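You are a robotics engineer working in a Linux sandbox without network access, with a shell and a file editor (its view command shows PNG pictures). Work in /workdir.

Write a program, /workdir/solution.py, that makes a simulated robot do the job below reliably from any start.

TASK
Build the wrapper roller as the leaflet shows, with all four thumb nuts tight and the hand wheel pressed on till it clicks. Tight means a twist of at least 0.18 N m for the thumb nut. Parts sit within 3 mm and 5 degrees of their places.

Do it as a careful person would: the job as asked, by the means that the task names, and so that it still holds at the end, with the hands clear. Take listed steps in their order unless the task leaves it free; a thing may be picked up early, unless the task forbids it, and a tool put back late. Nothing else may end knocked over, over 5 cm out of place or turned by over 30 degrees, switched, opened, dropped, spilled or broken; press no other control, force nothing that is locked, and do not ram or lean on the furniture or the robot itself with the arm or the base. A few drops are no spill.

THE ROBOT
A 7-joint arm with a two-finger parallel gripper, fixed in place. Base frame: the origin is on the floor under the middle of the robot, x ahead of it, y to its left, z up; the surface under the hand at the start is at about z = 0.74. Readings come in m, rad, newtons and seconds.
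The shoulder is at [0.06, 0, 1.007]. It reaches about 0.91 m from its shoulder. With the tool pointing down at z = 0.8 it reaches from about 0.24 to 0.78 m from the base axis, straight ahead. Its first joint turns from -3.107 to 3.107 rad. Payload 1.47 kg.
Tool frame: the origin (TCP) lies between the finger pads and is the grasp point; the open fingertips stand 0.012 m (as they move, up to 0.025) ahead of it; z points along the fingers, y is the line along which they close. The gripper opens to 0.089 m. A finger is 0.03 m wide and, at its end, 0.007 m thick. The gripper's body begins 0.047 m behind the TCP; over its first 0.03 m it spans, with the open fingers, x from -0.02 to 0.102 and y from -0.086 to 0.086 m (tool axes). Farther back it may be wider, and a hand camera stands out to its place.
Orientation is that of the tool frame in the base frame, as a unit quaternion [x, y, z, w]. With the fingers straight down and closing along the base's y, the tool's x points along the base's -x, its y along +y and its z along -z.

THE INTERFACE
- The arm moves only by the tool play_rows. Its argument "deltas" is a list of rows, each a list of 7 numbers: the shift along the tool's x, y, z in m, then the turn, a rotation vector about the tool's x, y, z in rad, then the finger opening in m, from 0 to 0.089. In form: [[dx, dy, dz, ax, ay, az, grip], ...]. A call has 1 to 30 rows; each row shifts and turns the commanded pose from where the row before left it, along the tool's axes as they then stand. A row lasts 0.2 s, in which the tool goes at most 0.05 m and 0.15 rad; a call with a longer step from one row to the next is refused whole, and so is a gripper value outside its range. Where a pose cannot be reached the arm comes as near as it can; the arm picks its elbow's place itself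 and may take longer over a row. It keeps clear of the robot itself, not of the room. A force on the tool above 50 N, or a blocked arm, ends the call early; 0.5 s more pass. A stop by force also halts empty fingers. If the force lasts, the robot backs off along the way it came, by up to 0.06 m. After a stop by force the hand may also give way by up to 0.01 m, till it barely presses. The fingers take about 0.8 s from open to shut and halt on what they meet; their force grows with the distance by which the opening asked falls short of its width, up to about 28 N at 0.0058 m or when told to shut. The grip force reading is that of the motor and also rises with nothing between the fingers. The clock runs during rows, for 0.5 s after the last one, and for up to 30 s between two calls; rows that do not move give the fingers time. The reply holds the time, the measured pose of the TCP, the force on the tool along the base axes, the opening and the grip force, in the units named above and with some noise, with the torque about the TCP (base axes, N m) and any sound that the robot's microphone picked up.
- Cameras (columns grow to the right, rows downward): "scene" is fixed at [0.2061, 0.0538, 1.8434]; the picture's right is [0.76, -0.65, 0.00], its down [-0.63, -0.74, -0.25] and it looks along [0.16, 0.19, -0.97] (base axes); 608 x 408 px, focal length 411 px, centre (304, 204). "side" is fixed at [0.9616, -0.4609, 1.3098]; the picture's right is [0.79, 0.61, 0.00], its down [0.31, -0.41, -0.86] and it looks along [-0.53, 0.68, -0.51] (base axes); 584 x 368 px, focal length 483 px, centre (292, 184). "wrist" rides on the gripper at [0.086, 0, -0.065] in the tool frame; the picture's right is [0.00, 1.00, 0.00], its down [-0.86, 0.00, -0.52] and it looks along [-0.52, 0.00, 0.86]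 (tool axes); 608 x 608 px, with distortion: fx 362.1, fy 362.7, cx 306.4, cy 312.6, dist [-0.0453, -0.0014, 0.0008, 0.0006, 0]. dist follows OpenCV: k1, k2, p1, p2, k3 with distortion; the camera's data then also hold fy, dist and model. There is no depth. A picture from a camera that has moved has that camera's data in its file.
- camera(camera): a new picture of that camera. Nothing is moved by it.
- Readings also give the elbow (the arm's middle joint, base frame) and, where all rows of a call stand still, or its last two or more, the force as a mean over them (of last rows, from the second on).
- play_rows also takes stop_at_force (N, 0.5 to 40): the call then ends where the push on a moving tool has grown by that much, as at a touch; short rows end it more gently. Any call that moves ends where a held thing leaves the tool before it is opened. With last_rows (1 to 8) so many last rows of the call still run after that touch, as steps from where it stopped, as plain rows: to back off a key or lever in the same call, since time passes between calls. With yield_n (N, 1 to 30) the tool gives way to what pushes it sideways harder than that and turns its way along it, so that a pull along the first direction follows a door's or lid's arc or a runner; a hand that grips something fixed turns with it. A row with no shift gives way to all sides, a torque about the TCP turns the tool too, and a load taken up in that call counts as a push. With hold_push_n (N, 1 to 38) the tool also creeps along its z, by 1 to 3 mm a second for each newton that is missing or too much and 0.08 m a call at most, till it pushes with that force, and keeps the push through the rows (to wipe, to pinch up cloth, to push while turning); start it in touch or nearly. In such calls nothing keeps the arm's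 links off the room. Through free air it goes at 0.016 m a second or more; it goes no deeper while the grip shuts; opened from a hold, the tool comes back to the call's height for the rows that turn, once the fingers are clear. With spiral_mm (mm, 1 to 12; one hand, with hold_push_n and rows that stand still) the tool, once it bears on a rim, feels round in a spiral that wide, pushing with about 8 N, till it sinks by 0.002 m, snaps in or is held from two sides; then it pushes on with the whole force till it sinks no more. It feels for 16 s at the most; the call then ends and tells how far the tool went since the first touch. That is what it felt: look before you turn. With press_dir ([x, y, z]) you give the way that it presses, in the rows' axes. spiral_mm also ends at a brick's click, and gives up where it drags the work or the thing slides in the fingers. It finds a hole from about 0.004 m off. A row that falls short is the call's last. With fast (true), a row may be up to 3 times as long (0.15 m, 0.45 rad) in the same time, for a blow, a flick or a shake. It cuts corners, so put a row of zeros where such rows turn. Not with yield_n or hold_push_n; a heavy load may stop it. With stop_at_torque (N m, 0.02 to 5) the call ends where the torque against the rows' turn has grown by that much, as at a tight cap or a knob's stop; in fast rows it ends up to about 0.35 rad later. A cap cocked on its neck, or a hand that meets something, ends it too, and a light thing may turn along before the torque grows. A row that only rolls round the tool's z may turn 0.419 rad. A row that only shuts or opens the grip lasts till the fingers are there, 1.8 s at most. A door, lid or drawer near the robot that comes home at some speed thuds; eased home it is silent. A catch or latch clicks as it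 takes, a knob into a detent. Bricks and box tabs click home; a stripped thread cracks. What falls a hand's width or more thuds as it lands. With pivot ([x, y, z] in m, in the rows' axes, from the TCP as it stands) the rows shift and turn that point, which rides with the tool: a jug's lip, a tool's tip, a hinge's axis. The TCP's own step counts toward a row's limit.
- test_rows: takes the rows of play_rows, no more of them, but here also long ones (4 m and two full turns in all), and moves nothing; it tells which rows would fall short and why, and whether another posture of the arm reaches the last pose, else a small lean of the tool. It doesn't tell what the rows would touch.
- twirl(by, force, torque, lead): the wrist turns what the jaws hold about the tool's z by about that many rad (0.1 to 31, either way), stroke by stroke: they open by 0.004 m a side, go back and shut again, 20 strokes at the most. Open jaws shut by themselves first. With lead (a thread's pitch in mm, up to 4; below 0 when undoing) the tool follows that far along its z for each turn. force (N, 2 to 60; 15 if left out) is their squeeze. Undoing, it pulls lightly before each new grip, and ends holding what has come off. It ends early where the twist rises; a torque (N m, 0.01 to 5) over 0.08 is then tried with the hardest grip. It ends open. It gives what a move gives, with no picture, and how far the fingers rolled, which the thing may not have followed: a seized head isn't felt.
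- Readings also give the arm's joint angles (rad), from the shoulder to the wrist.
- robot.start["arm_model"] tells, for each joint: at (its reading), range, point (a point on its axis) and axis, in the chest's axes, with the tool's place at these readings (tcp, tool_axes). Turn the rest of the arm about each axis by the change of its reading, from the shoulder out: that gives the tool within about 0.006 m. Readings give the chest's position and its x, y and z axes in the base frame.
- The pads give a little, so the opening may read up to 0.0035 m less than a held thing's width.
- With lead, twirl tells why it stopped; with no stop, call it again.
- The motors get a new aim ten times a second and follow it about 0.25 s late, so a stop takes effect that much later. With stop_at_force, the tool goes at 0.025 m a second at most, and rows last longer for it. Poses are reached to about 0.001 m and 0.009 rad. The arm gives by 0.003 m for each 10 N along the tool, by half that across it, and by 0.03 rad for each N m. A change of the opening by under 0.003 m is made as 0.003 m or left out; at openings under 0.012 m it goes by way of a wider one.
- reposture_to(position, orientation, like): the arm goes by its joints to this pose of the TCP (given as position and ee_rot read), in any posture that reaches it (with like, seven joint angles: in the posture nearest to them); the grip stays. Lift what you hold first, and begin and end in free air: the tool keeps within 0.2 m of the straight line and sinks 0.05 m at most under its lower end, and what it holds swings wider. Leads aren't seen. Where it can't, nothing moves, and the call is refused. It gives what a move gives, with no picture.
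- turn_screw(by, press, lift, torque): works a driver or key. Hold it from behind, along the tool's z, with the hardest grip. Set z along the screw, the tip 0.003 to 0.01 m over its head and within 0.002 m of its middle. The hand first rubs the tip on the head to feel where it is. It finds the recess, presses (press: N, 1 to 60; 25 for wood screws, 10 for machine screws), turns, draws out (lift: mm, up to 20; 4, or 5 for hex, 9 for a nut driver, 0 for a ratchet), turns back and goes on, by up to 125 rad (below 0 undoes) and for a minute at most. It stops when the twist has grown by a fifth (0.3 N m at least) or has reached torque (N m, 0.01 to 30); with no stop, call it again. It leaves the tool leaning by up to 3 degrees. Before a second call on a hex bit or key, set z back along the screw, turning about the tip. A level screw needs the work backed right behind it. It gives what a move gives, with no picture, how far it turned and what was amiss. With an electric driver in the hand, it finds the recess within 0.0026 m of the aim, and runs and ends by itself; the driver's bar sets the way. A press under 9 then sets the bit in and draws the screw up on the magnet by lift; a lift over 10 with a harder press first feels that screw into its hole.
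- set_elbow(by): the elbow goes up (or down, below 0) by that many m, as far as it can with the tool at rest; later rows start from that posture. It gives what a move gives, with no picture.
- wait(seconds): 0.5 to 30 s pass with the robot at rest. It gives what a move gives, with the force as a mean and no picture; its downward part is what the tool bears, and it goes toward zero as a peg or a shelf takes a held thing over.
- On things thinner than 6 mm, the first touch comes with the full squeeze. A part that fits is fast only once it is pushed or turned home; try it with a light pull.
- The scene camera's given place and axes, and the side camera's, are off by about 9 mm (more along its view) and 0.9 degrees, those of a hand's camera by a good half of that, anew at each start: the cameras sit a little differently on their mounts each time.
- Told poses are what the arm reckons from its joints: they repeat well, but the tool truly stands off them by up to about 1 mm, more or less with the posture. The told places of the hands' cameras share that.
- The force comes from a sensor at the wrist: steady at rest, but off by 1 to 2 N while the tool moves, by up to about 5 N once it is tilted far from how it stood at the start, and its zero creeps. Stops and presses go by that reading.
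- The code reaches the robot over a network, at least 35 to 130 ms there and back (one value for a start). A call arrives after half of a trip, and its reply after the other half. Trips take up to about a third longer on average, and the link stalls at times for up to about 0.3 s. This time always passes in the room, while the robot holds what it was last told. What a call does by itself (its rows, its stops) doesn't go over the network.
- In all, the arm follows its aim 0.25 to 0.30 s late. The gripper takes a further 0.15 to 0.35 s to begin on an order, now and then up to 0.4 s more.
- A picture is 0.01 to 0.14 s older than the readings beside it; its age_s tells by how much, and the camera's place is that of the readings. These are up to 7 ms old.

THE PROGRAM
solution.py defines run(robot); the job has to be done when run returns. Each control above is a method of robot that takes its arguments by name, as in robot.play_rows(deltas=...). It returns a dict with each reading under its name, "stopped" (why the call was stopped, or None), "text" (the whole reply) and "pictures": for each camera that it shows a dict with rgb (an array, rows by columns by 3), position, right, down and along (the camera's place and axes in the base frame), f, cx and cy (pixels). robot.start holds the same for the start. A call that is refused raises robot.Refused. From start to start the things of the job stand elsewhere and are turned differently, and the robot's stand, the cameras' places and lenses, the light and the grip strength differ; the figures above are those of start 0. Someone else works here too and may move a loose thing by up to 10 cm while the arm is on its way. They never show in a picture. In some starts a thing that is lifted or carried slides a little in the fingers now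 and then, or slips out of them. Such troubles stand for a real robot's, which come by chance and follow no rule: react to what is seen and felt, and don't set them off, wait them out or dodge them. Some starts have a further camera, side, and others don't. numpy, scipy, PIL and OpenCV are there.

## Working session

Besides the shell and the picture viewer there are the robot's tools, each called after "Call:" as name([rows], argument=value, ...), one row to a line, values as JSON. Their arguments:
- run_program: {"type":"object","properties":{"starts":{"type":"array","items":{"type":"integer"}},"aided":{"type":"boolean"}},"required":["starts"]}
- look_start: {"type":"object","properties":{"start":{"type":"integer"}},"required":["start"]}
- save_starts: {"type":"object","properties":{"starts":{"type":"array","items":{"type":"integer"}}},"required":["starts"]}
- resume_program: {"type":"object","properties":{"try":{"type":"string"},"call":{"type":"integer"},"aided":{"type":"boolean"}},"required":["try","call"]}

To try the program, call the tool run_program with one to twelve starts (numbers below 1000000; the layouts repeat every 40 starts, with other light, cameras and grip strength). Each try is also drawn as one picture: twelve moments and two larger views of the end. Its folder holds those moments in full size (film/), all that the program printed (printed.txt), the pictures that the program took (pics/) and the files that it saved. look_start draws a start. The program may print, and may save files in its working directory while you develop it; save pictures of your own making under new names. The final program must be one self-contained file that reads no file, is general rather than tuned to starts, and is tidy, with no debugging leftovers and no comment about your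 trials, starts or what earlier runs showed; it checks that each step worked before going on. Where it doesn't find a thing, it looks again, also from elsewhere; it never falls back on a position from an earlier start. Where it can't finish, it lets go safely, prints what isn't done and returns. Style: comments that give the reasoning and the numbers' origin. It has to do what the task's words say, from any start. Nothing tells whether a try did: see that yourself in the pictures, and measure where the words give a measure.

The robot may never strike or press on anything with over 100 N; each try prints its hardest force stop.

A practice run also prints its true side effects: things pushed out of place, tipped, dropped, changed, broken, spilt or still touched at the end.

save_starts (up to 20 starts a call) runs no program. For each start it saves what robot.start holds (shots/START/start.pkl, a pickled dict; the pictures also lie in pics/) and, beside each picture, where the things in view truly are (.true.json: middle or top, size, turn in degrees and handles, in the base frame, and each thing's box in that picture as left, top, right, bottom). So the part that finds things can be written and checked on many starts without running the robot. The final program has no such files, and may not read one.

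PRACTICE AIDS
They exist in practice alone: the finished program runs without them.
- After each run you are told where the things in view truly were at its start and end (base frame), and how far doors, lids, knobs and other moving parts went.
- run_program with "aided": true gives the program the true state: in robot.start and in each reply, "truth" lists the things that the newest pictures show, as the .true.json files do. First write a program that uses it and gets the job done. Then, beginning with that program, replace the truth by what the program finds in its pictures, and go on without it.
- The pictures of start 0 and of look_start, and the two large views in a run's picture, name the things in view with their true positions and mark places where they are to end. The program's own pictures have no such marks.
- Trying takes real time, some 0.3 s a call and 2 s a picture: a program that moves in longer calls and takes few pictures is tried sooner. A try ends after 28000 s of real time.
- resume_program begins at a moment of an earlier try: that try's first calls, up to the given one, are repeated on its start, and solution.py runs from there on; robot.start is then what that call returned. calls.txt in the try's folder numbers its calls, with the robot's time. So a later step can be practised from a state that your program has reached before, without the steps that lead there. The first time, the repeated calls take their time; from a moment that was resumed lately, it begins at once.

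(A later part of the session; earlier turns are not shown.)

Call:
run_program(starts=[0,1,2,3,4,5,6,7,8,9], aided=true)

```text
start 0: the program ran to its end; ended at 148 s after 114 calls; force stops 0; side effects: none; picture: runs/019_start0/film.png
truly, at the start (base frame, m): red roller frame middle [0.515, 0.214, 0.809], turned -45.0 degrees; brass bearing middle [0.09, 0.395, 0.749], turned 128.0 degrees; brass bearing middle [0.333, 0.293, 0.749], turned -104.0 degrees; white bearing middle [0.393, 0.192, 0.755], turned -147.0 degrees; white bearing middle [0.153, 0.535, 0.755], turned 20.0 degrees; black bearing middle [0.267, 0.259, 0.754], turned -114.0 degrees; black bearing middle [0.33, 0.209, 0.754], turned -1.0 degrees; drive roller middle [0.349, 0.414, 0.761], turned -59.0 degrees; upper roller middle [0.394, 0.454, 0.761], turned -59.0 degrees; steel yoke middle [0.201, 0.438, 0.75], turned -113.0 degrees; steel yoke middle [0.482, 0.104, 0.75], turned 50.0 degrees; feed table middle [0.761, 0.016, 0.777], turned -168.0 degrees; teal gear guard middle [0.409, 0.072, 0.79], turned -151.0 degrees; thumb nut middle [0.586, 0.034, 0.749], turned 35.0 degrees; thumb nut middle [0.374, 0.139, 0.749], turned -157.0 degrees; thumb nut middle [0.7, 0.169, 0.749], turned 179.0 degrees
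truly, at the end (base frame, m): red roller frame middle [0.515, 0.214, 0.809], turned -45.0 degrees; brass bearing middle [0.09, 0.395, 0.749], turned 128.0 degrees; brass bearing middle [0.333, 0.293, 0.749], turned -104.0 degrees; white bearing middle [0.393, 0.192, 0.755], turned -147.0 degrees; white bearing middle [0.153, 0.535, 0.755], turned 20.0 degrees; black bearing middle [0.267, 0.259, 0.754], turned -114.0 degrees; black bearing middle [0.33, 0.209, 0.754], turned -1.0 degrees; drive roller middle [0.349, 0.414, 0.761], turned -59.0 degrees; upper roller middle [0.394, 0.454, 0.761], turned -59.0 degrees; steel yoke middle [0.201, 0.438, 0.75], turned -113.0 degrees; steel yoke middle [0.482, 0.104, 0.75], turned 50.0 degrees; feed table middle [0.761, 0.016, 0.777], turned -168.0 degrees; teal gear guard middle [0.409, 0.072, 0.79], turned -151.0 degrees; thumb nut middle [0.586, 0.034, 0.749], turned 35.0 degrees; thumb nut middle [0.374, 0.139, 0.749], turned -157.0 degrees; thumb nut middle [0.7, 0.169, 0.749], turned 179.0 degrees
16

start 1: the program ran to its end; ended at 143 s after 113 calls; force stops 0; side effects: none; picture: runs/019_start1/film.png
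truly, at the start (base frame, m): red roller frame middle [0.514, -0.244, 0.809], turned -91.0 degrees; brass bearing middle [0.406, -0.185, 0.749], turned 20.0 degrees; brass bearing middle [0.295, -0.245, 0.749], turned -37.0 degrees; white bearing middle [0.433, -0.042, 0.755], turned -75.0 degrees; white bearing middle [0.454, 0.148, 0.755], turned 150.0 degrees; black bearing middle [0.364, -0.245, 0.754], turned 165.0 degrees; black bearing middle [0.376, 0.025, 0.754], turned 108.0 degrees; drive roller middle [0.553, 0.054, 0.761], turned -94.0 degrees; upper roller middle [0.614, 0.061, 0.761], turned -94.0 degrees; steel yoke middle [0.313, -0.183, 0.75], turned 110.0 degrees; steel yoke middle [0.447, 0.043, 0.75], turned 140.0 degrees; feed table middle [0.557, -0.46, 0.777], turned 79.0 degrees; teal gear guard middle [0.466, -0.515, 0.79], turned -79.0 degrees; thumb nut middle [0.622, -0.314, 0.749], turned -27.0 degrees; thumb nut middle [0.368, -0.117, 0.749], turned 51.0 degrees; thumb nut middle [0.411, -0.414, 0.749], turned -89.0 degrees
truly, at the end (base frame, m): red roller frame middle [0.514, -0.244, 0.809], turned -91.0 degrees; brass bearing middle [0.406, -0.185, 0.749], turned 20.0 degrees; brass bearing middle [0.295, -0.245, 0.749], turned -37.0 degrees; white bearing middle [0.433, -0.042, 0.755], turned -75.0 degrees; white bearing middle [0.454, 0.148, 0.755], turned 150.0 degrees; black bearing middle [0.364, -0.245, 0.754], turned 165.0 degrees; black bearing middle [0.376, 0.025, 0.754], turned 108.0 degrees; drive roller middle [0.553, 0.054, 0.761], turned -94.0 degrees; upper roller middle [0.614, 0.061, 0.761], turned -94.0 degrees; steel yoke middle [0.313, -0.183, 0.75], turned 110.0 degrees; steel yoke middle [0.447,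 0.043, 0.75], turned 140.0 degrees; feed table middle [0.557, -0.46, 0.777], turned 79.0 degrees; teal gear guard middle [0.466, -0.515, 0.79], turned -79.0 degrees; thumb nut middle [0.622, -0.314, 0.749], turned -27.0 degrees; thumb nut middle [0.368, -0.117, 0.749], turned 51.0 degrees; thumb nut middle [0.411, -0.414, 0.749], turned -89.0 degrees
16

start 2: the program ran to its end; ended at 148 s after 112 calls; force stops 0; side effects: none; picture: runs/019_start2/film.png
truly, at the start (base frame, m): red roller frame middle [0.555, 0.239, 0.809], turned -42.0 degrees; brass bearing middle [0.136, 0.42, 0.749], turned 69.0 degrees; brass bearing middle [0.257, 0.286, 0.749], turned -25.0 degrees; white bearing middle [0.166, 0.499, 0.755], turned -69.0 degrees; white bearing middle [0.471, 0.434, 0.755], turned 36.0 degrees; black bearing middle [0.287, 0.372, 0.754], turned 52.0 degrees; black bearing middle [0.351, 0.173, 0.754], turned 134.0 degrees; drive roller middle [0.311, 0.478, 0.761], turned -29.0 degrees; upper roller middle [0.331, 0.536, 0.761], turned -29.0 degrees; steel yoke middle [0.502, 0.076, 0.75], turned -116.0 degrees; steel yoke middle [0.365, 0.303, 0.75], turned -66.0 degrees; feed table middle [0.763, 0.138, 0.777], turned -44.0 degrees; teal gear guard middle [0.467, 0.013, 0.79], turned 105.0 degrees; thumb nut middle [0.271, 0.2, 0.749], turned 8.0 degrees; thumb nut middle [0.675, 0.258, 0.749], turned 45.0 degrees; thumb nut middle [0.675, 0.095, 0.749], turned 173.0 degrees
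truly, at the end (base frame, m): red roller frame middle [0.555, 0.239, 0.809], turned -42.0 degrees; brass bearing middle [0.136, 0.42, 0.749], turned 69.0 degrees; brass bearing middle [0.257, 0.286, 0.749], turned -25.0 degrees; white bearing middle [0.166, 0.499, 0.755], turned -69.0 degrees; white bearing middle [0.471, 0.434, 0.755], turned 36.0 degrees; black bearing middle [0.287, 0.372, 0.754], turned 52.0 degrees; black bearing middle [0.351, 0.173, 0.754], turned 134.0 degrees; drive roller middle [0.311, 0.478, 0.761], turned -29.0 degrees; upper roller middle [0.331, 0.536, 0.761], turned -29.0 degrees; steel yoke middle [0.502, 0.076, 0.75], turned -116.0 degrees; steel yoke middle [0.365, 0.303, 0.75], turned -66.0 degrees; feed table middle [0.763, 0.138, 0.777], turned -44.0 degrees; teal gear guard middle [0.467, 0.013, 0.79], turned 105.0 degrees; thumb nut middle [0.271, 0.2, 0.749], turned 8.0 degrees; thumb nut middle [0.675, 0.258, 0.749], turned 45.0 degrees; thumb nut middle [0.675, 0.095, 0.749], turned 173.0 degrees
16

start 3: the program ran to its end; ended at 158 s after 120 calls; force stops 0; side effects: none; picture: runs/019_start3/film.png
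truly, at the start (base frame, m): red roller frame middle [0.473, 0.331, 0.809], turned -45.0 degrees; brass bearing middle [0.307, 0.233, 0.749], turned 34.0 degrees; brass bearing middle [0.128, 0.418, 0.749], turned -97.0 degrees; white bearing middle [-0.002, 0.5, 0.755], turned -133.0 degrees; white bearing middle [0.189, 0.297, 0.755], turned -134.0 degrees; black bearing middle [0.269, 0.187, 0.754], turned -161.0 degrees; black bearing middle [0.159, 0.374, 0.754], turned 130.0 degrees; drive roller middle [0.24, 0.469, 0.761], turned -54.0 degrees; upper roller middle [0.283, 0.513, 0.761], turned -54.0 degrees; steel yoke middle [0.081, 0.563, 0.75], turned 126.0 degrees; steel yoke middle [0.458, 0.16, 0.75], turned -45.0 degrees; feed table middle [0.653, 0.177, 0.777], turned 115.0 degrees; teal gear guard middle [0.52, 0.116, 0.79], turned -157.0 degrees; thumb nut middle [0.535, 0.412, 0.749], turned -75.0 degrees; thumb nut middle [0.422, 0.022, 0.749], turned 9.0 degrees; thumb nut middle [0.227, 0.369, 0.749], turned -9.0 degrees
truly, at the end (base frame, m): red roller frame middle [0.473, 0.331, 0.809], turned -45.0 degrees; brass bearing middle [0.307, 0.233, 0.749], turned 34.0 degrees; brass bearing middle [0.128, 0.418, 0.749], turned -97.0 degrees; white bearing middle [-0.002, 0.5, 0.755], turned -133.0 degrees; white bearing middle [0.189, 0.297, 0.755], turned -134.0 degrees; black bearing middle [0.269, 0.187, 0.754], turned -161.0 degrees; black bearing middle [0.159, 0.374, 0.754], turned 130.0 degrees; drive roller middle [0.24, 0.469, 0.761], turned -54.0 degrees; upper roller middle [0.283, 0.513, 0.761], turned -54.0 degrees; steel yoke middle [0.081, 0.563, 0.75], turned 126.0 degrees; steel yoke middle [0.458, 0.16, 0.75], turned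 -45.0 degrees; feed table middle [0.653, 0.177, 0.777], turned 115.0 degrees; teal gear guard middle [0.52, 0.116, 0.79], turned -157.0 degrees; thumb nut middle [0.535, 0.412, 0.749], turned -75.0 degrees; thumb nut middle [0.422, 0.022, 0.749], turned 9.0 degrees; thumb nut middle [0.227, 0.369, 0.749], turned -9.0 degrees
16

start 4: the program ran to its end; ended at 143 s after 117 calls; force stops 0; side effects: none; picture: runs/019_start4/film.png
truly, at the start (base frame, m): red roller frame middle [0.543, 0.371, 0.809], turned -42.0 degrees; brass bearing middle [0.123, 0.481, 0.749], turned 72.0 degrees; brass bearing middle [0.423, 0.27, 0.749], turned 120.0 degrees; white bearing middle [0.201, 0.336, 0.755], turned 20.0 degrees; white bearing middle [0.208, 0.521, 0.755], turned -77.0 degrees; black bearing middle [0.272, 0.415, 0.754], turned -134.0 degrees; black bearing middle [0.211, 0.446, 0.754], turned 69.0 degrees; drive roller middle [0.271, 0.555, 0.761], turned -50.0 degrees; upper roller middle [0.31, 0.602, 0.761], turned -50.0 degrees; steel yoke middle [0.374, 0.364, 0.75], turned 70.0 degrees; steel yoke middle [0.485, 0.206, 0.75], turned 80.0 degrees; feed table middle [0.694, 0.162, 0.777], turned 153.0 degrees; teal gear guard middle [0.754, 0.232, 0.79], turned -3.0 degrees; thumb nut middle [0.35, 0.273, 0.749], turned 150.0 degrees; thumb nut middle [0.401, 0.156, 0.749], turned -20.0 degrees; thumb nut middle [0.519, 0.009, 0.749], turned -169.0 degrees
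truly, at the end (base frame, m): red roller frame middle [0.543, 0.371, 0.809], turned -42.0 degrees; brass bearing middle [0.123, 0.481, 0.749], turned 72.0 degrees; brass bearing middle [0.423, 0.27, 0.749], turned 120.0 degrees; white bearing middle [0.201, 0.336, 0.755], turned 20.0 degrees; white bearing middle [0.208, 0.521, 0.755], turned -77.0 degrees; black bearing middle [0.272, 0.415, 0.754], turned -134.0 degrees; black bearing middle [0.211, 0.446, 0.754], turned 69.0 degrees; drive roller middle [0.271, 0.555, 0.761], turned -50.0 degrees; upper roller middle [0.31, 0.602, 0.761], turned -50.0 degrees; steel yoke middle [0.374, 0.364, 0.75], turned 70.0 degrees; steel yoke middle [0.485, 0.206, 0.75], turned 80.0 degrees; feed table middle [0.694, 0.162, 0.777], turned 153.0 degrees; teal gear guard middle [0.754, 0.232, 0.79], turned -3.0 degrees; thumb nut middle [0.35, 0.273, 0.749], turned 150.0 degrees; thumb nut middle [0.401, 0.156, 0.749], turned -20.0 degrees; thumb nut middle [0.519, 0.009, 0.749], turned -169.0 degrees
refused reposture
16

start 5: the program ran to its end; ended at 152 s after 113 calls; force stops 0; side effects: none; picture: runs/019_start5/film.png
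truly, at the start (base frame, m): red roller frame middle [0.54, -0.181, 0.809], turned -91.0 degrees; brass bearing middle [0.278, 0.256, 0.749], turned -87.0 degrees; brass bearing middle [0.454, -0.003, 0.749], turned -35.0 degrees; white bearing middle [0.339, 0.242, 0.755], turned 34.0 degrees; white bearing middle [0.371, 0.046, 0.755], turned 152.0 degrees; black bearing middle [0.413, -0.125, 0.754], turned 133.0 degrees; black bearing middle [0.36, -0.015, 0.754], turned 54.0 degrees; drive roller middle [0.527, 0.104, 0.761], turned -97.0 degrees; upper roller middle [0.588, 0.107, 0.761], turned -97.0 degrees; steel yoke middle [0.342, 0.107, 0.75], turned 114.0 degrees; steel yoke middle [0.306, -0.121, 0.75], turned -118.0 degrees; feed table middle [0.574, -0.526, 0.777], turned 87.0 degrees; teal gear guard middle [0.41, -0.249, 0.79], turned -120.0 degrees; thumb nut middle [0.363, -0.404, 0.749], turned -69.0 degrees; thumb nut middle [0.655, -0.341, 0.749], turned 153.0 degrees; thumb nut middle [0.6, -0.346, 0.749], turned -30.0 degrees
truly, at the end (base frame, m): red roller frame middle [0.54, -0.181, 0.809], turned -91.0 degrees; brass bearing middle [0.278, 0.256, 0.749], turned -87.0 degrees; brass bearing middle [0.454, -0.003, 0.749], turned -35.0 degrees; white bearing middle [0.339, 0.242, 0.755], turned 34.0 degrees; white bearing middle [0.371, 0.046, 0.755], turned 152.0 degrees; black bearing middle [0.413, -0.125, 0.754], turned 133.0 degrees; black bearing middle [0.36, -0.015, 0.754], turned 54.0 degrees; drive roller middle [0.527, 0.104, 0.761], turned -97.0 degrees; upper roller middle [0.588, 0.107, 0.761], turned -97.0 degrees; steel yoke middle [0.342, 0.107, 0.75], turned 114.0 degrees; steel yoke middle [0.306, -0.121,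 0.75], turned -118.0 degrees; feed table middle [0.574, -0.526, 0.777], turned 87.0 degrees; teal gear guard middle [0.41, -0.249, 0.79], turned -120.0 degrees; thumb nut middle [0.363, -0.404, 0.749], turned -69.0 degrees; thumb nut middle [0.655, -0.341, 0.749], turned 153.0 degrees; thumb nut middle [0.6, -0.346, 0.749], turned -30.0 degrees
refused reposture
16

start 6: the program ran to its end; ended at 150 s after 118 calls; force stops 0; side effects: none; picture: runs/019_start6/film.png
truly, at the start (base frame, m): red roller frame middle [0.434, 0.349, 0.809], turned -20.0 degrees; brass bearing middle [0.265, 0.283, 0.749], turned 87.0 degrees; brass bearing middle [0.314, 0.663, 0.749], turned 46.0 degrees; white bearing middle [0.013, 0.46, 0.755], turned 175.0 degrees; white bearing middle [0.102, 0.623, 0.755], turned -19.0 degrees; black bearing middle [0.032, 0.526, 0.754], turned 141.0 degrees; black bearing middle [0.177, 0.453, 0.754], turned -24.0 degrees; drive roller middle [0.229, 0.576, 0.761], turned -43.0 degrees; upper roller middle [0.262, 0.628, 0.761], turned -43.0 degrees; steel yoke middle [0.206, 0.339, 0.75], turned -178.0 degrees; steel yoke middle [0.302, 0.247, 0.75], turned -50.0 degrees; feed table middle [0.643, 0.237, 0.777], turned -137.0 degrees; teal gear guard middle [0.399, 0.11, 0.79], turned 40.0 degrees; thumb nut middle [0.16, 0.389, 0.749], turned 21.0 degrees; thumb nut middle [0.545, -0.02, 0.749], turned -74.0 degrees; thumb nut middle [0.612, 0.128, 0.749], turned 63.0 degrees
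truly, at the end (base frame, m): red roller frame middle [0.434, 0.349, 0.809], turned -20.0 degrees; brass bearing middle [0.265, 0.283, 0.749], turned 87.0 degrees; brass bearing middle [0.314, 0.663, 0.749], turned 46.0 degrees; white bearing middle [0.013, 0.46, 0.755], turned 175.0 degrees; white bearing middle [0.102, 0.623, 0.755], turned -19.0 degrees; black bearing middle [0.032, 0.526, 0.754], turned 141.0 degrees; black bearing middle [0.177, 0.453, 0.754], turned -24.0 degrees; drive roller middle [0.229, 0.576, 0.761], turned -43.0 degrees; upper roller middle [0.262, 0.628, 0.761], turned -43.0 degrees; steel yoke middle [0.206, 0.339, 0.75], turned -178.0 degrees; steel yoke middle [0.302, 0.247, 0.75], turned -50.0 degrees; feed table middle [0.643, 0.237, 0.777], turned -137.0 degrees; teal gear guard middle [0.399, 0.11, 0.79], turned 40.0 degrees; thumb nut middle [0.16, 0.389, 0.749], turned 21.0 degrees; thumb nut middle [0.545, -0.02, 0.749], turned -74.0 degrees; thumb nut middle [0.612, 0.128, 0.749], turned 63.0 degrees
16

start 7: the program ran to its end; ended at 146 s after 118 calls; force stops 0; side effects: none; picture: runs/019_start7/film.png
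truly, at the start (base frame, m): red roller frame middle [0.508, 0.296, 0.809], turned -45.0 degrees; brass bearing middle [0.189, 0.296, 0.749], turned -19.0 degrees; brass bearing middle [0.334, 0.288, 0.749], turned -46.0 degrees; white bearing middle [0.28, 0.301, 0.755], turned -61.0 degrees; white bearing middle [0.161, 0.401, 0.755], turned 101.0 degrees; black bearing middle [0.084, 0.492, 0.754], turned 71.0 degrees; black bearing middle [0.262, 0.44, 0.754], turned -160.0 degrees; drive roller middle [0.329, 0.515, 0.761], turned -34.0 degrees; upper roller middle [0.354, 0.571, 0.761], turned -34.0 degrees; steel yoke middle [0.041, 0.432, 0.75], turned 80.0 degrees; steel yoke middle [0.668, 0.281, 0.75], turned -123.0 degrees; feed table middle [0.52, 0.076, 0.777], turned -135.0 degrees; teal gear guard middle [0.471, 0.167, 0.79], turned -111.0 degrees; thumb nut middle [0.27, 0.222, 0.749], turned 75.0 degrees; thumb nut middle [0.559, -0.019, 0.749], turned -123.0 degrees; thumb nut middle [0.402, 0.121, 0.749], turned -142.0 degrees
truly, at the end (base frame, m): red roller frame middle [0.508, 0.296, 0.809], turned -45.0 degrees; brass bearing middle [0.189, 0.296, 0.749], turned -19.0 degrees; brass bearing middle [0.334, 0.288, 0.749], turned -46.0 degrees; white bearing middle [0.28, 0.301, 0.755], turned -61.0 degrees; white bearing middle [0.161, 0.401, 0.755], turned 101.0 degrees; black bearing middle [0.084, 0.492, 0.754], turned 71.0 degrees; black bearing middle [0.262, 0.44, 0.754], turned -160.0 degrees; drive roller middle [0.329, 0.515, 0.761], turned -34.0 degrees; upper roller middle [0.354, 0.571, 0.761], turned -34.0 degrees; steel yoke middle [0.041, 0.432, 0.75], turned 80.0 degrees; steel yoke middle [0.668, 0.281, 0.75], turned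 -123.0 degrees; feed table middle [0.52, 0.076, 0.777], turned -135.0 degrees; teal gear guard middle [0.471, 0.167, 0.79], turned -111.0 degrees; thumb nut middle [0.27, 0.222, 0.749], turned 75.0 degrees; thumb nut middle [0.559, -0.019, 0.749], turned -123.0 degrees; thumb nut middle [0.402, 0.121, 0.749], turned -142.0 degrees
16

start 8: the program ran to its end; ended at 154 s after 115 calls; force stops 0; side effects: none; picture: runs/019_start8/film.png
truly, at the start (base frame, m): red roller frame middle [0.509, 0.336, 0.809], turned -37.0 degrees; brass bearing middle [0.006, 0.522, 0.749], turned 48.0 degrees; brass bearing middle [0.211, 0.334, 0.749], turned 31.0 degrees; white bearing middle [0.043, 0.492, 0.755], turned -34.0 degrees; white bearing middle [0.105, 0.403, 0.755], turned -27.0 degrees; black bearing middle [0.087, 0.606, 0.754], turned 68.0 degrees; black bearing middle [0.179, 0.441, 0.754], turned 47.0 degrees; drive roller middle [0.256, 0.542, 0.761], turned -40.0 degrees; upper roller middle [0.286, 0.595, 0.761], turned -40.0 degrees; steel yoke middle [0.289, 0.382, 0.75], turned -60.0 degrees; steel yoke middle [0.292, 0.294, 0.75], turned -16.0 degrees; feed table middle [0.656, 0.168, 0.777], turned 122.0 degrees; teal gear guard middle [0.702, 0.043, 0.79], turned -79.0 degrees; thumb nut middle [0.412, 0.236, 0.749], turned 20.0 degrees; thumb nut middle [0.409, 0.486, 0.749], turned -124.0 degrees; thumb nut middle [0.448, 0.044, 0.749], turned 58.0 degrees
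truly, at the end (base frame, m): red roller frame middle [0.509, 0.336, 0.809], turned -37.0 degrees; brass bearing middle [0.006, 0.522, 0.749], turned 48.0 degrees; brass bearing middle [0.211, 0.334, 0.749], turned 31.0 degrees; white bearing middle [0.043, 0.492, 0.755], turned -34.0 degrees; white bearing middle [0.105, 0.403, 0.755], turned -27.0 degrees; black bearing middle [0.087, 0.606, 0.754], turned 68.0 degrees; black bearing middle [0.179, 0.441, 0.754], turned 47.0 degrees; drive roller middle [0.256, 0.542, 0.761], turned -40.0 degrees; upper roller middle [0.286, 0.595, 0.761], turned -40.0 degrees; steel yoke middle [0.289, 0.382, 0.75], turned -60.0 degrees; steel yoke middle [0.292, 0.294, 0.75], turned -16.0 degrees; feed table middle [0.656, 0.168, 0.777], turned 122.0 degrees; teal gear guard middle [0.702, 0.043, 0.79], turned -79.0 degrees; thumb nut middle [0.412, 0.236, 0.749], turned 20.0 degrees; thumb nut middle [0.409, 0.486, 0.749], turned -124.0 degrees; thumb nut middle [0.448, 0.044, 0.749], turned 58.0 degrees
16

start 9: the program ran to its end; ended at 150 s after 118 calls; force stops 0; side effects: none; picture: runs/019_start9/film.png
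truly, at the start (base frame, m): red roller frame middle [0.576, 0.384, 0.809], turned 136.0 degrees; brass bearing middle [0.433, 0.371, 0.749], turned 154.0 degrees; brass bearing middle [0.279, 0.517, 0.749], turned 121.0 degrees; white bearing middle [0.16, 0.654, 0.755], turned -90.0 degrees; white bearing middle [0.344, 0.499, 0.755], turned 123.0 degrees; black bearing middle [0.492, 0.539, 0.754], turned -155.0 degrees; black bearing middle [0.328, 0.364, 0.754], turned 170.0 degrees; drive roller middle [0.297, 0.648, 0.761], turned -43.0 degrees; upper roller middle [0.331, 0.699, 0.761], turned -43.0 degrees; steel yoke middle [0.148, 0.724, 0.75], turned -59.0 degrees; steel yoke middle [0.251, 0.454, 0.75], turned 73.0 degrees; feed table middle [0.792, 0.204, 0.777], turned 19.0 degrees; teal gear guard middle [0.373, 0.259, 0.79], turned -121.0 degrees; thumb nut middle [0.511, 0.191, 0.749], turned 111.0 degrees; thumb nut middle [0.442, 0.59, 0.749], turned -10.0 degrees; thumb nut middle [0.423, 0.531, 0.749], turned 52.0 degrees
truly, at the end (base frame, m): red roller frame middle [0.576, 0.384, 0.809], turned 136.0 degrees; brass bearing middle [0.433, 0.371, 0.749], turned 154.0 degrees; brass bearing middle [0.279, 0.517, 0.749], turned 121.0 degrees; white bearing middle [0.16, 0.654, 0.755], turned -90.0 degrees; white bearing middle [0.344, 0.499, 0.755], turned 123.0 degrees; black bearing middle [0.492, 0.539, 0.754], turned -155.0 degrees; black bearing middle [0.328, 0.364, 0.754], turned 170.0 degrees; drive roller middle [0.297, 0.648, 0.761], turned -43.0 degrees; upper roller middle [0.331, 0.699, 0.761], turned -43.0 degrees; steel yoke middle [0.148, 0.724, 0.75], turned -59.0 degrees; steel yoke middle [0.251, 0.454, 0.75], turned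 73.0 degrees; feed table middle [0.792, 0.204, 0.777], turned 19.0 degrees; teal gear guard middle [0.373, 0.259, 0.79], turned -121.0 degrees; thumb nut middle [0.511, 0.191, 0.749], turned 111.0 degrees; thumb nut middle [0.442, 0.59, 0.749], turned -10.0 degrees; thumb nut middle [0.423, 0.531, 0.749], turned 52.0 degrees
16
```

```bash
cd /workdir && ls && ls src runs | head -80 && cat src/10_geom.py src/40_arm.py
```

```text
base.py
cal.pkl
geo.py
lst.py
m_frame.py
m_parts.py
mfit.py
mont.py
pf.pkl
pf2.pkl
pics
runs
shots
solution.py
src
start0
t.py
t2.py
t3.py
v
runs:
002_start0
003_start0
004_start5
005_start0
006_start0
007_start0
008_start0
009_start0
010_start0
011_start0
012_start0
013_start0
014_start0
015_start0
016_start0
016_start1
017_start0
017_start1
018_start1
019_start0
019_start1
019_start2
019_start3
019_start4
019_start5
019_start6
019_start7
019_start8
019_start9

src:
10_geom.py
40_arm.py
x_arm0.py
x_common.py
x_data.py
x_mech.py
import itertools

import cv2
import numpy as np
from scipy.spatial.transform import Rotation


# --------------------------------------------------------------------------
# Poses: 4 x 4 matrices, lengths in mm, angles in rad
# --------------------------------------------------------------------------

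UP = np.array([0.0, 0.0, 1.0])
inv = np.linalg.inv
norm = np.linalg.norm


def pose(x=0.0, y=0.0, z=0.0, yaw=0.0):
    c, s = np.cos(yaw), np.sin(yaw)
    return np.array([[c, -s, 0, x], [s, c, 0, y], [0, 0, 1, z], [0, 0, 0, 1.0]])


def rigid(rotation, position=(0, 0, 0)):
    T = np.eye(4)
    T[:3, :3], T[:3, 3] = rotation, position
    return T


def spin(rotvec, about=(0, 0, 0)):
    """A turn by a rotation vector about a point."""
    R = cv2.Rodrigues(np.array(rotvec, float))[0]
    return rigid(R, about - R @ about)


def twist(v):
    return rigid(cv2.Rodrigues(np.array(v[3:], float))[0], v[:3])


def shifted(T, d):
    return rigid(T[:3, :3], T[:3, 3] + d)


def apply(T, X):
    return np.asarray(X, float) @ T[:3, :3].T + T[:3, 3]


def rotvec(R):
    return Rotation.from_matrix(R[:3, :3]).as_rotvec()


def yaw_of(T):
    return np.arctan2(T[1, 0], T[0, 0])


def wrap(angle):
    return (angle + np.pi) % (2 * np.pi) - np.pi


def downward(position, heading, tilt=0.0):
    """The tool pointing down, its camera looking toward `heading`; a tilt
    above 0 swings the fingers that way too."""
    h = np.array([np.cos(heading), np.sin(heading), 0])
    return rigid(np.c_[-h, np.cross(UP, h), -UP], position) @ spin([0, -tilt, 0])


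def between(A, B, share):
    T = A @ spin(rotvec(inv(A) @ B) * share)
    return rigid(T[:3, :3], A[:3, 3] + share * (B[:3, 3] - A[:3, 3]))


# --------------------------------------------------------------------------
# The arm
# --------------------------------------------------------------------------

# Link sizes, as they follow from the joints' places in the arm's model.
SHOULDER = np.array([60.0, 0.0, 1007.0])
UPPER_ARM, FOREARM = 297.7, 351.2
FOREARM_CRANK = 0.223               # the forearm's own axis against its chord
WRIST_BACK, WRIST_ASIDE = 247.0, 76.0   # the sixth joint, seen from the TCP
ROLL_LIMIT = 2.9                    # the last joint ends at 3.05 rad


def polar(T):
    """A tool pose as azimuth, radius, height, lean (2) and roll. Straight
    lines in these swing round the robot and never cross the wrist's stop."""
    d = T[:3, 3] - SHOULDER
    azimuth = np.arctan2(d[1], d[0])
    local = pose(yaw=-azimuth) @ T
    axis = np.cross(-UP, local[:3, 2])
    lean = axis / max(norm(axis), 1e-9) * np.arccos(np.clip(-local[2, 2], -1, 1))
    return np.array([azimuth, norm(d[:2]), T[2, 3], *lean[:2], yaw_of(spin(-lean) @ local)])


def from_polar(p):
    azimuth, radius, z, lean_x, lean_y, roll = p
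    turned = spin([lean_x, lean_y, 0]) @ downward([0, 0, 0], roll + np.pi)
    return pose(*SHOULDER[:2], 0, azimuth) @ shifted(turned, [radius, 0, z])


def spare_reach(T):
    """How many mm the elbow could still stretch; negative where the pose is
    out of reach, folds the wrist too far or lies beyond the wrist's roll."""
    z = T[:3, 2]
    d = T[:3, 3] - WRIST_BACK * z - SHOULDER
    across = d - (d @ z) * z
    wrist = d - WRIST_ASIDE * across / norm(across)
    span = norm(wrist)
    bend = np.arccos(min(1.0, (span ** 2 + FOREARM ** 2 - UPPER_ARM ** 2) / (2 * span * FOREARM)))
    pitch = np.arcsin(wrist[2] / span) - bend - FOREARM_CRANK
    forearm = np.r_[np.cos(pitch) * wrist[:2] / norm(wrist[:2]), np.sin(pitch)]
    roll = np.arctan2(forearm @ T[:3, 1], forearm @ T[:3, 0])
    plain_roll = polar(T)[5]
    if max(abs(roll), abs(plain_roll)) > ROLL_LIMIT or abs(roll - plain_roll) > 1.2:
        return -1e3
    if forearm @ z > 0.97 or norm(wrist[:2]) < 175:
        return -1e3
    return UPPER_ARM + FOREARM - span


def within_reach(T):
    """The pose, leant outward about the TCP as far as its reach needs."""
    p = polar(T)
    for _ in range(25):
        if not -500 < spare_reach(from_polar(p)) < 8:
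            break
        p[4] -= 0.02
    return from_polar(p)


def arc(a, b):
    """Row-sized steps from one polar pose to another, all within reach."""
    d = b - a
    length = norm([d[0] * max(a[1], b[1]), d[1], d[2]])
    n = int(np.ceil(max(length / 38, (abs(d[0] + d[5]) + norm(d[3:5])) / 0.13)))
    return [within_reach(from_polar(a + d * (i + 1) / n)) for i in range(n)]


class Arm:
    """Moves the tool by rows. Rows add up on the commanded pose, so that is
    kept here (`aim`) beside the measured one (`pose`)."""

    def __init__(self, robot):
        self.robot = robot
        self.heard = ''
        self.read(robot.start)
        self.aim, self.grip = self.pose, WIDEST

    def read(self, reply):
        self.reply = reply
        self.pose = rigid(Rotation.from_quat(reply['ee_rot']).as_matrix(), 1e3 * np.array(reply['position']))
        self.opening = 1e3 * reply['opening']
        self.force = np.array(reply['wrist_force'])
        self.heard += str(reply.get('heard') or '')

    def play(self, rows, **options):
        """True if the rows ran to their end."""
        self.read(self.robot.play_rows(deltas=np.array(rows, float).tolist(), **options))
        ended = not self.reply['stopped']
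        if not ended or 'hold_push_n' in options or norm(self.pose[:3, 3] - self.aim[:3, 3]) > 8:
            self.aim = self.pose
        return ended

    def move(self, *goals, step=40.0, **options):
        """Straight lines through the goals; rows stay under 50 mm and 0.15 rad."""
        rows, aims, last = [], [], self.aim
        for goal in goals:
            n = int(max(norm(goal[:3, 3] - last[:3, 3]) / step, norm(rotvec(inv(last) @ goal)) / 0.14)) + 1
            for T in [between(last, goal, (i + 1) / n) for i in range(n)]:
                d = inv(last) @ T
                rows.append([*d[:3, 3] / 1e3, *rotvec(d), self.grip / 1e3])
                aims.append(T)
                last = T
        for i in range(0, len(rows), 30):
            self.aim = aims[i:i + 30][-1]
            if not self.play(rows[i:i + 30], **options):
                return False
        return True

    def travel(self, goal, height):
        """Up to the given height, round the robot and down to the goal."""
        start, end = polar(self.aim), polar(goal)
        over_start, over_end = start.copy(), end.copy()
        over_start[2], over_end[2] = max(start[2], height), max(end[2], height)
        swing = arc(start, over_start) + arc(over_start, over_end)
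        for part in np.array_split(swing, len(swing) // 18 + 1):
            if len(part) and not (self.move(*part) and self.raise_elbow()):
                return False
        # A few mrad of error in `aim` grow to mm over a swing; take most of that back.
        self.aim = between(self.aim, self.pose, 0.7)
        return self.move(*arc(over_end, end)[:-1], goal)

    def raise_elbow(self):
        """Rows let the elbow wander sideways, which eats into the wrist's roll."""
        q = list(self.reply['joint angles'])
        if abs(q[2]) > 0.25:
            q[0], q[2], q[4], q[6] = polar(self.aim)[0], 0.0, 0.0, -polar(self.aim)[5]
            try:
                self.read(self.robot.reposture_to(
                    position=(self.aim[:3, 3] / 1e3).tolist(), like=[float(x) for x in q],
                    orientation=Rotation.from_matrix(self.aim[:3, :3]).as_quat().tolist()))
            except self.robot.Refused:
                print('refused reposture')
        return not self.reply['stopped']

    def fingers(self, opening):
        self.grip = min(opening, WIDEST)
        self.play([[0, 0, 0, 0, 0, 0, self.grip / 1e3]])
```

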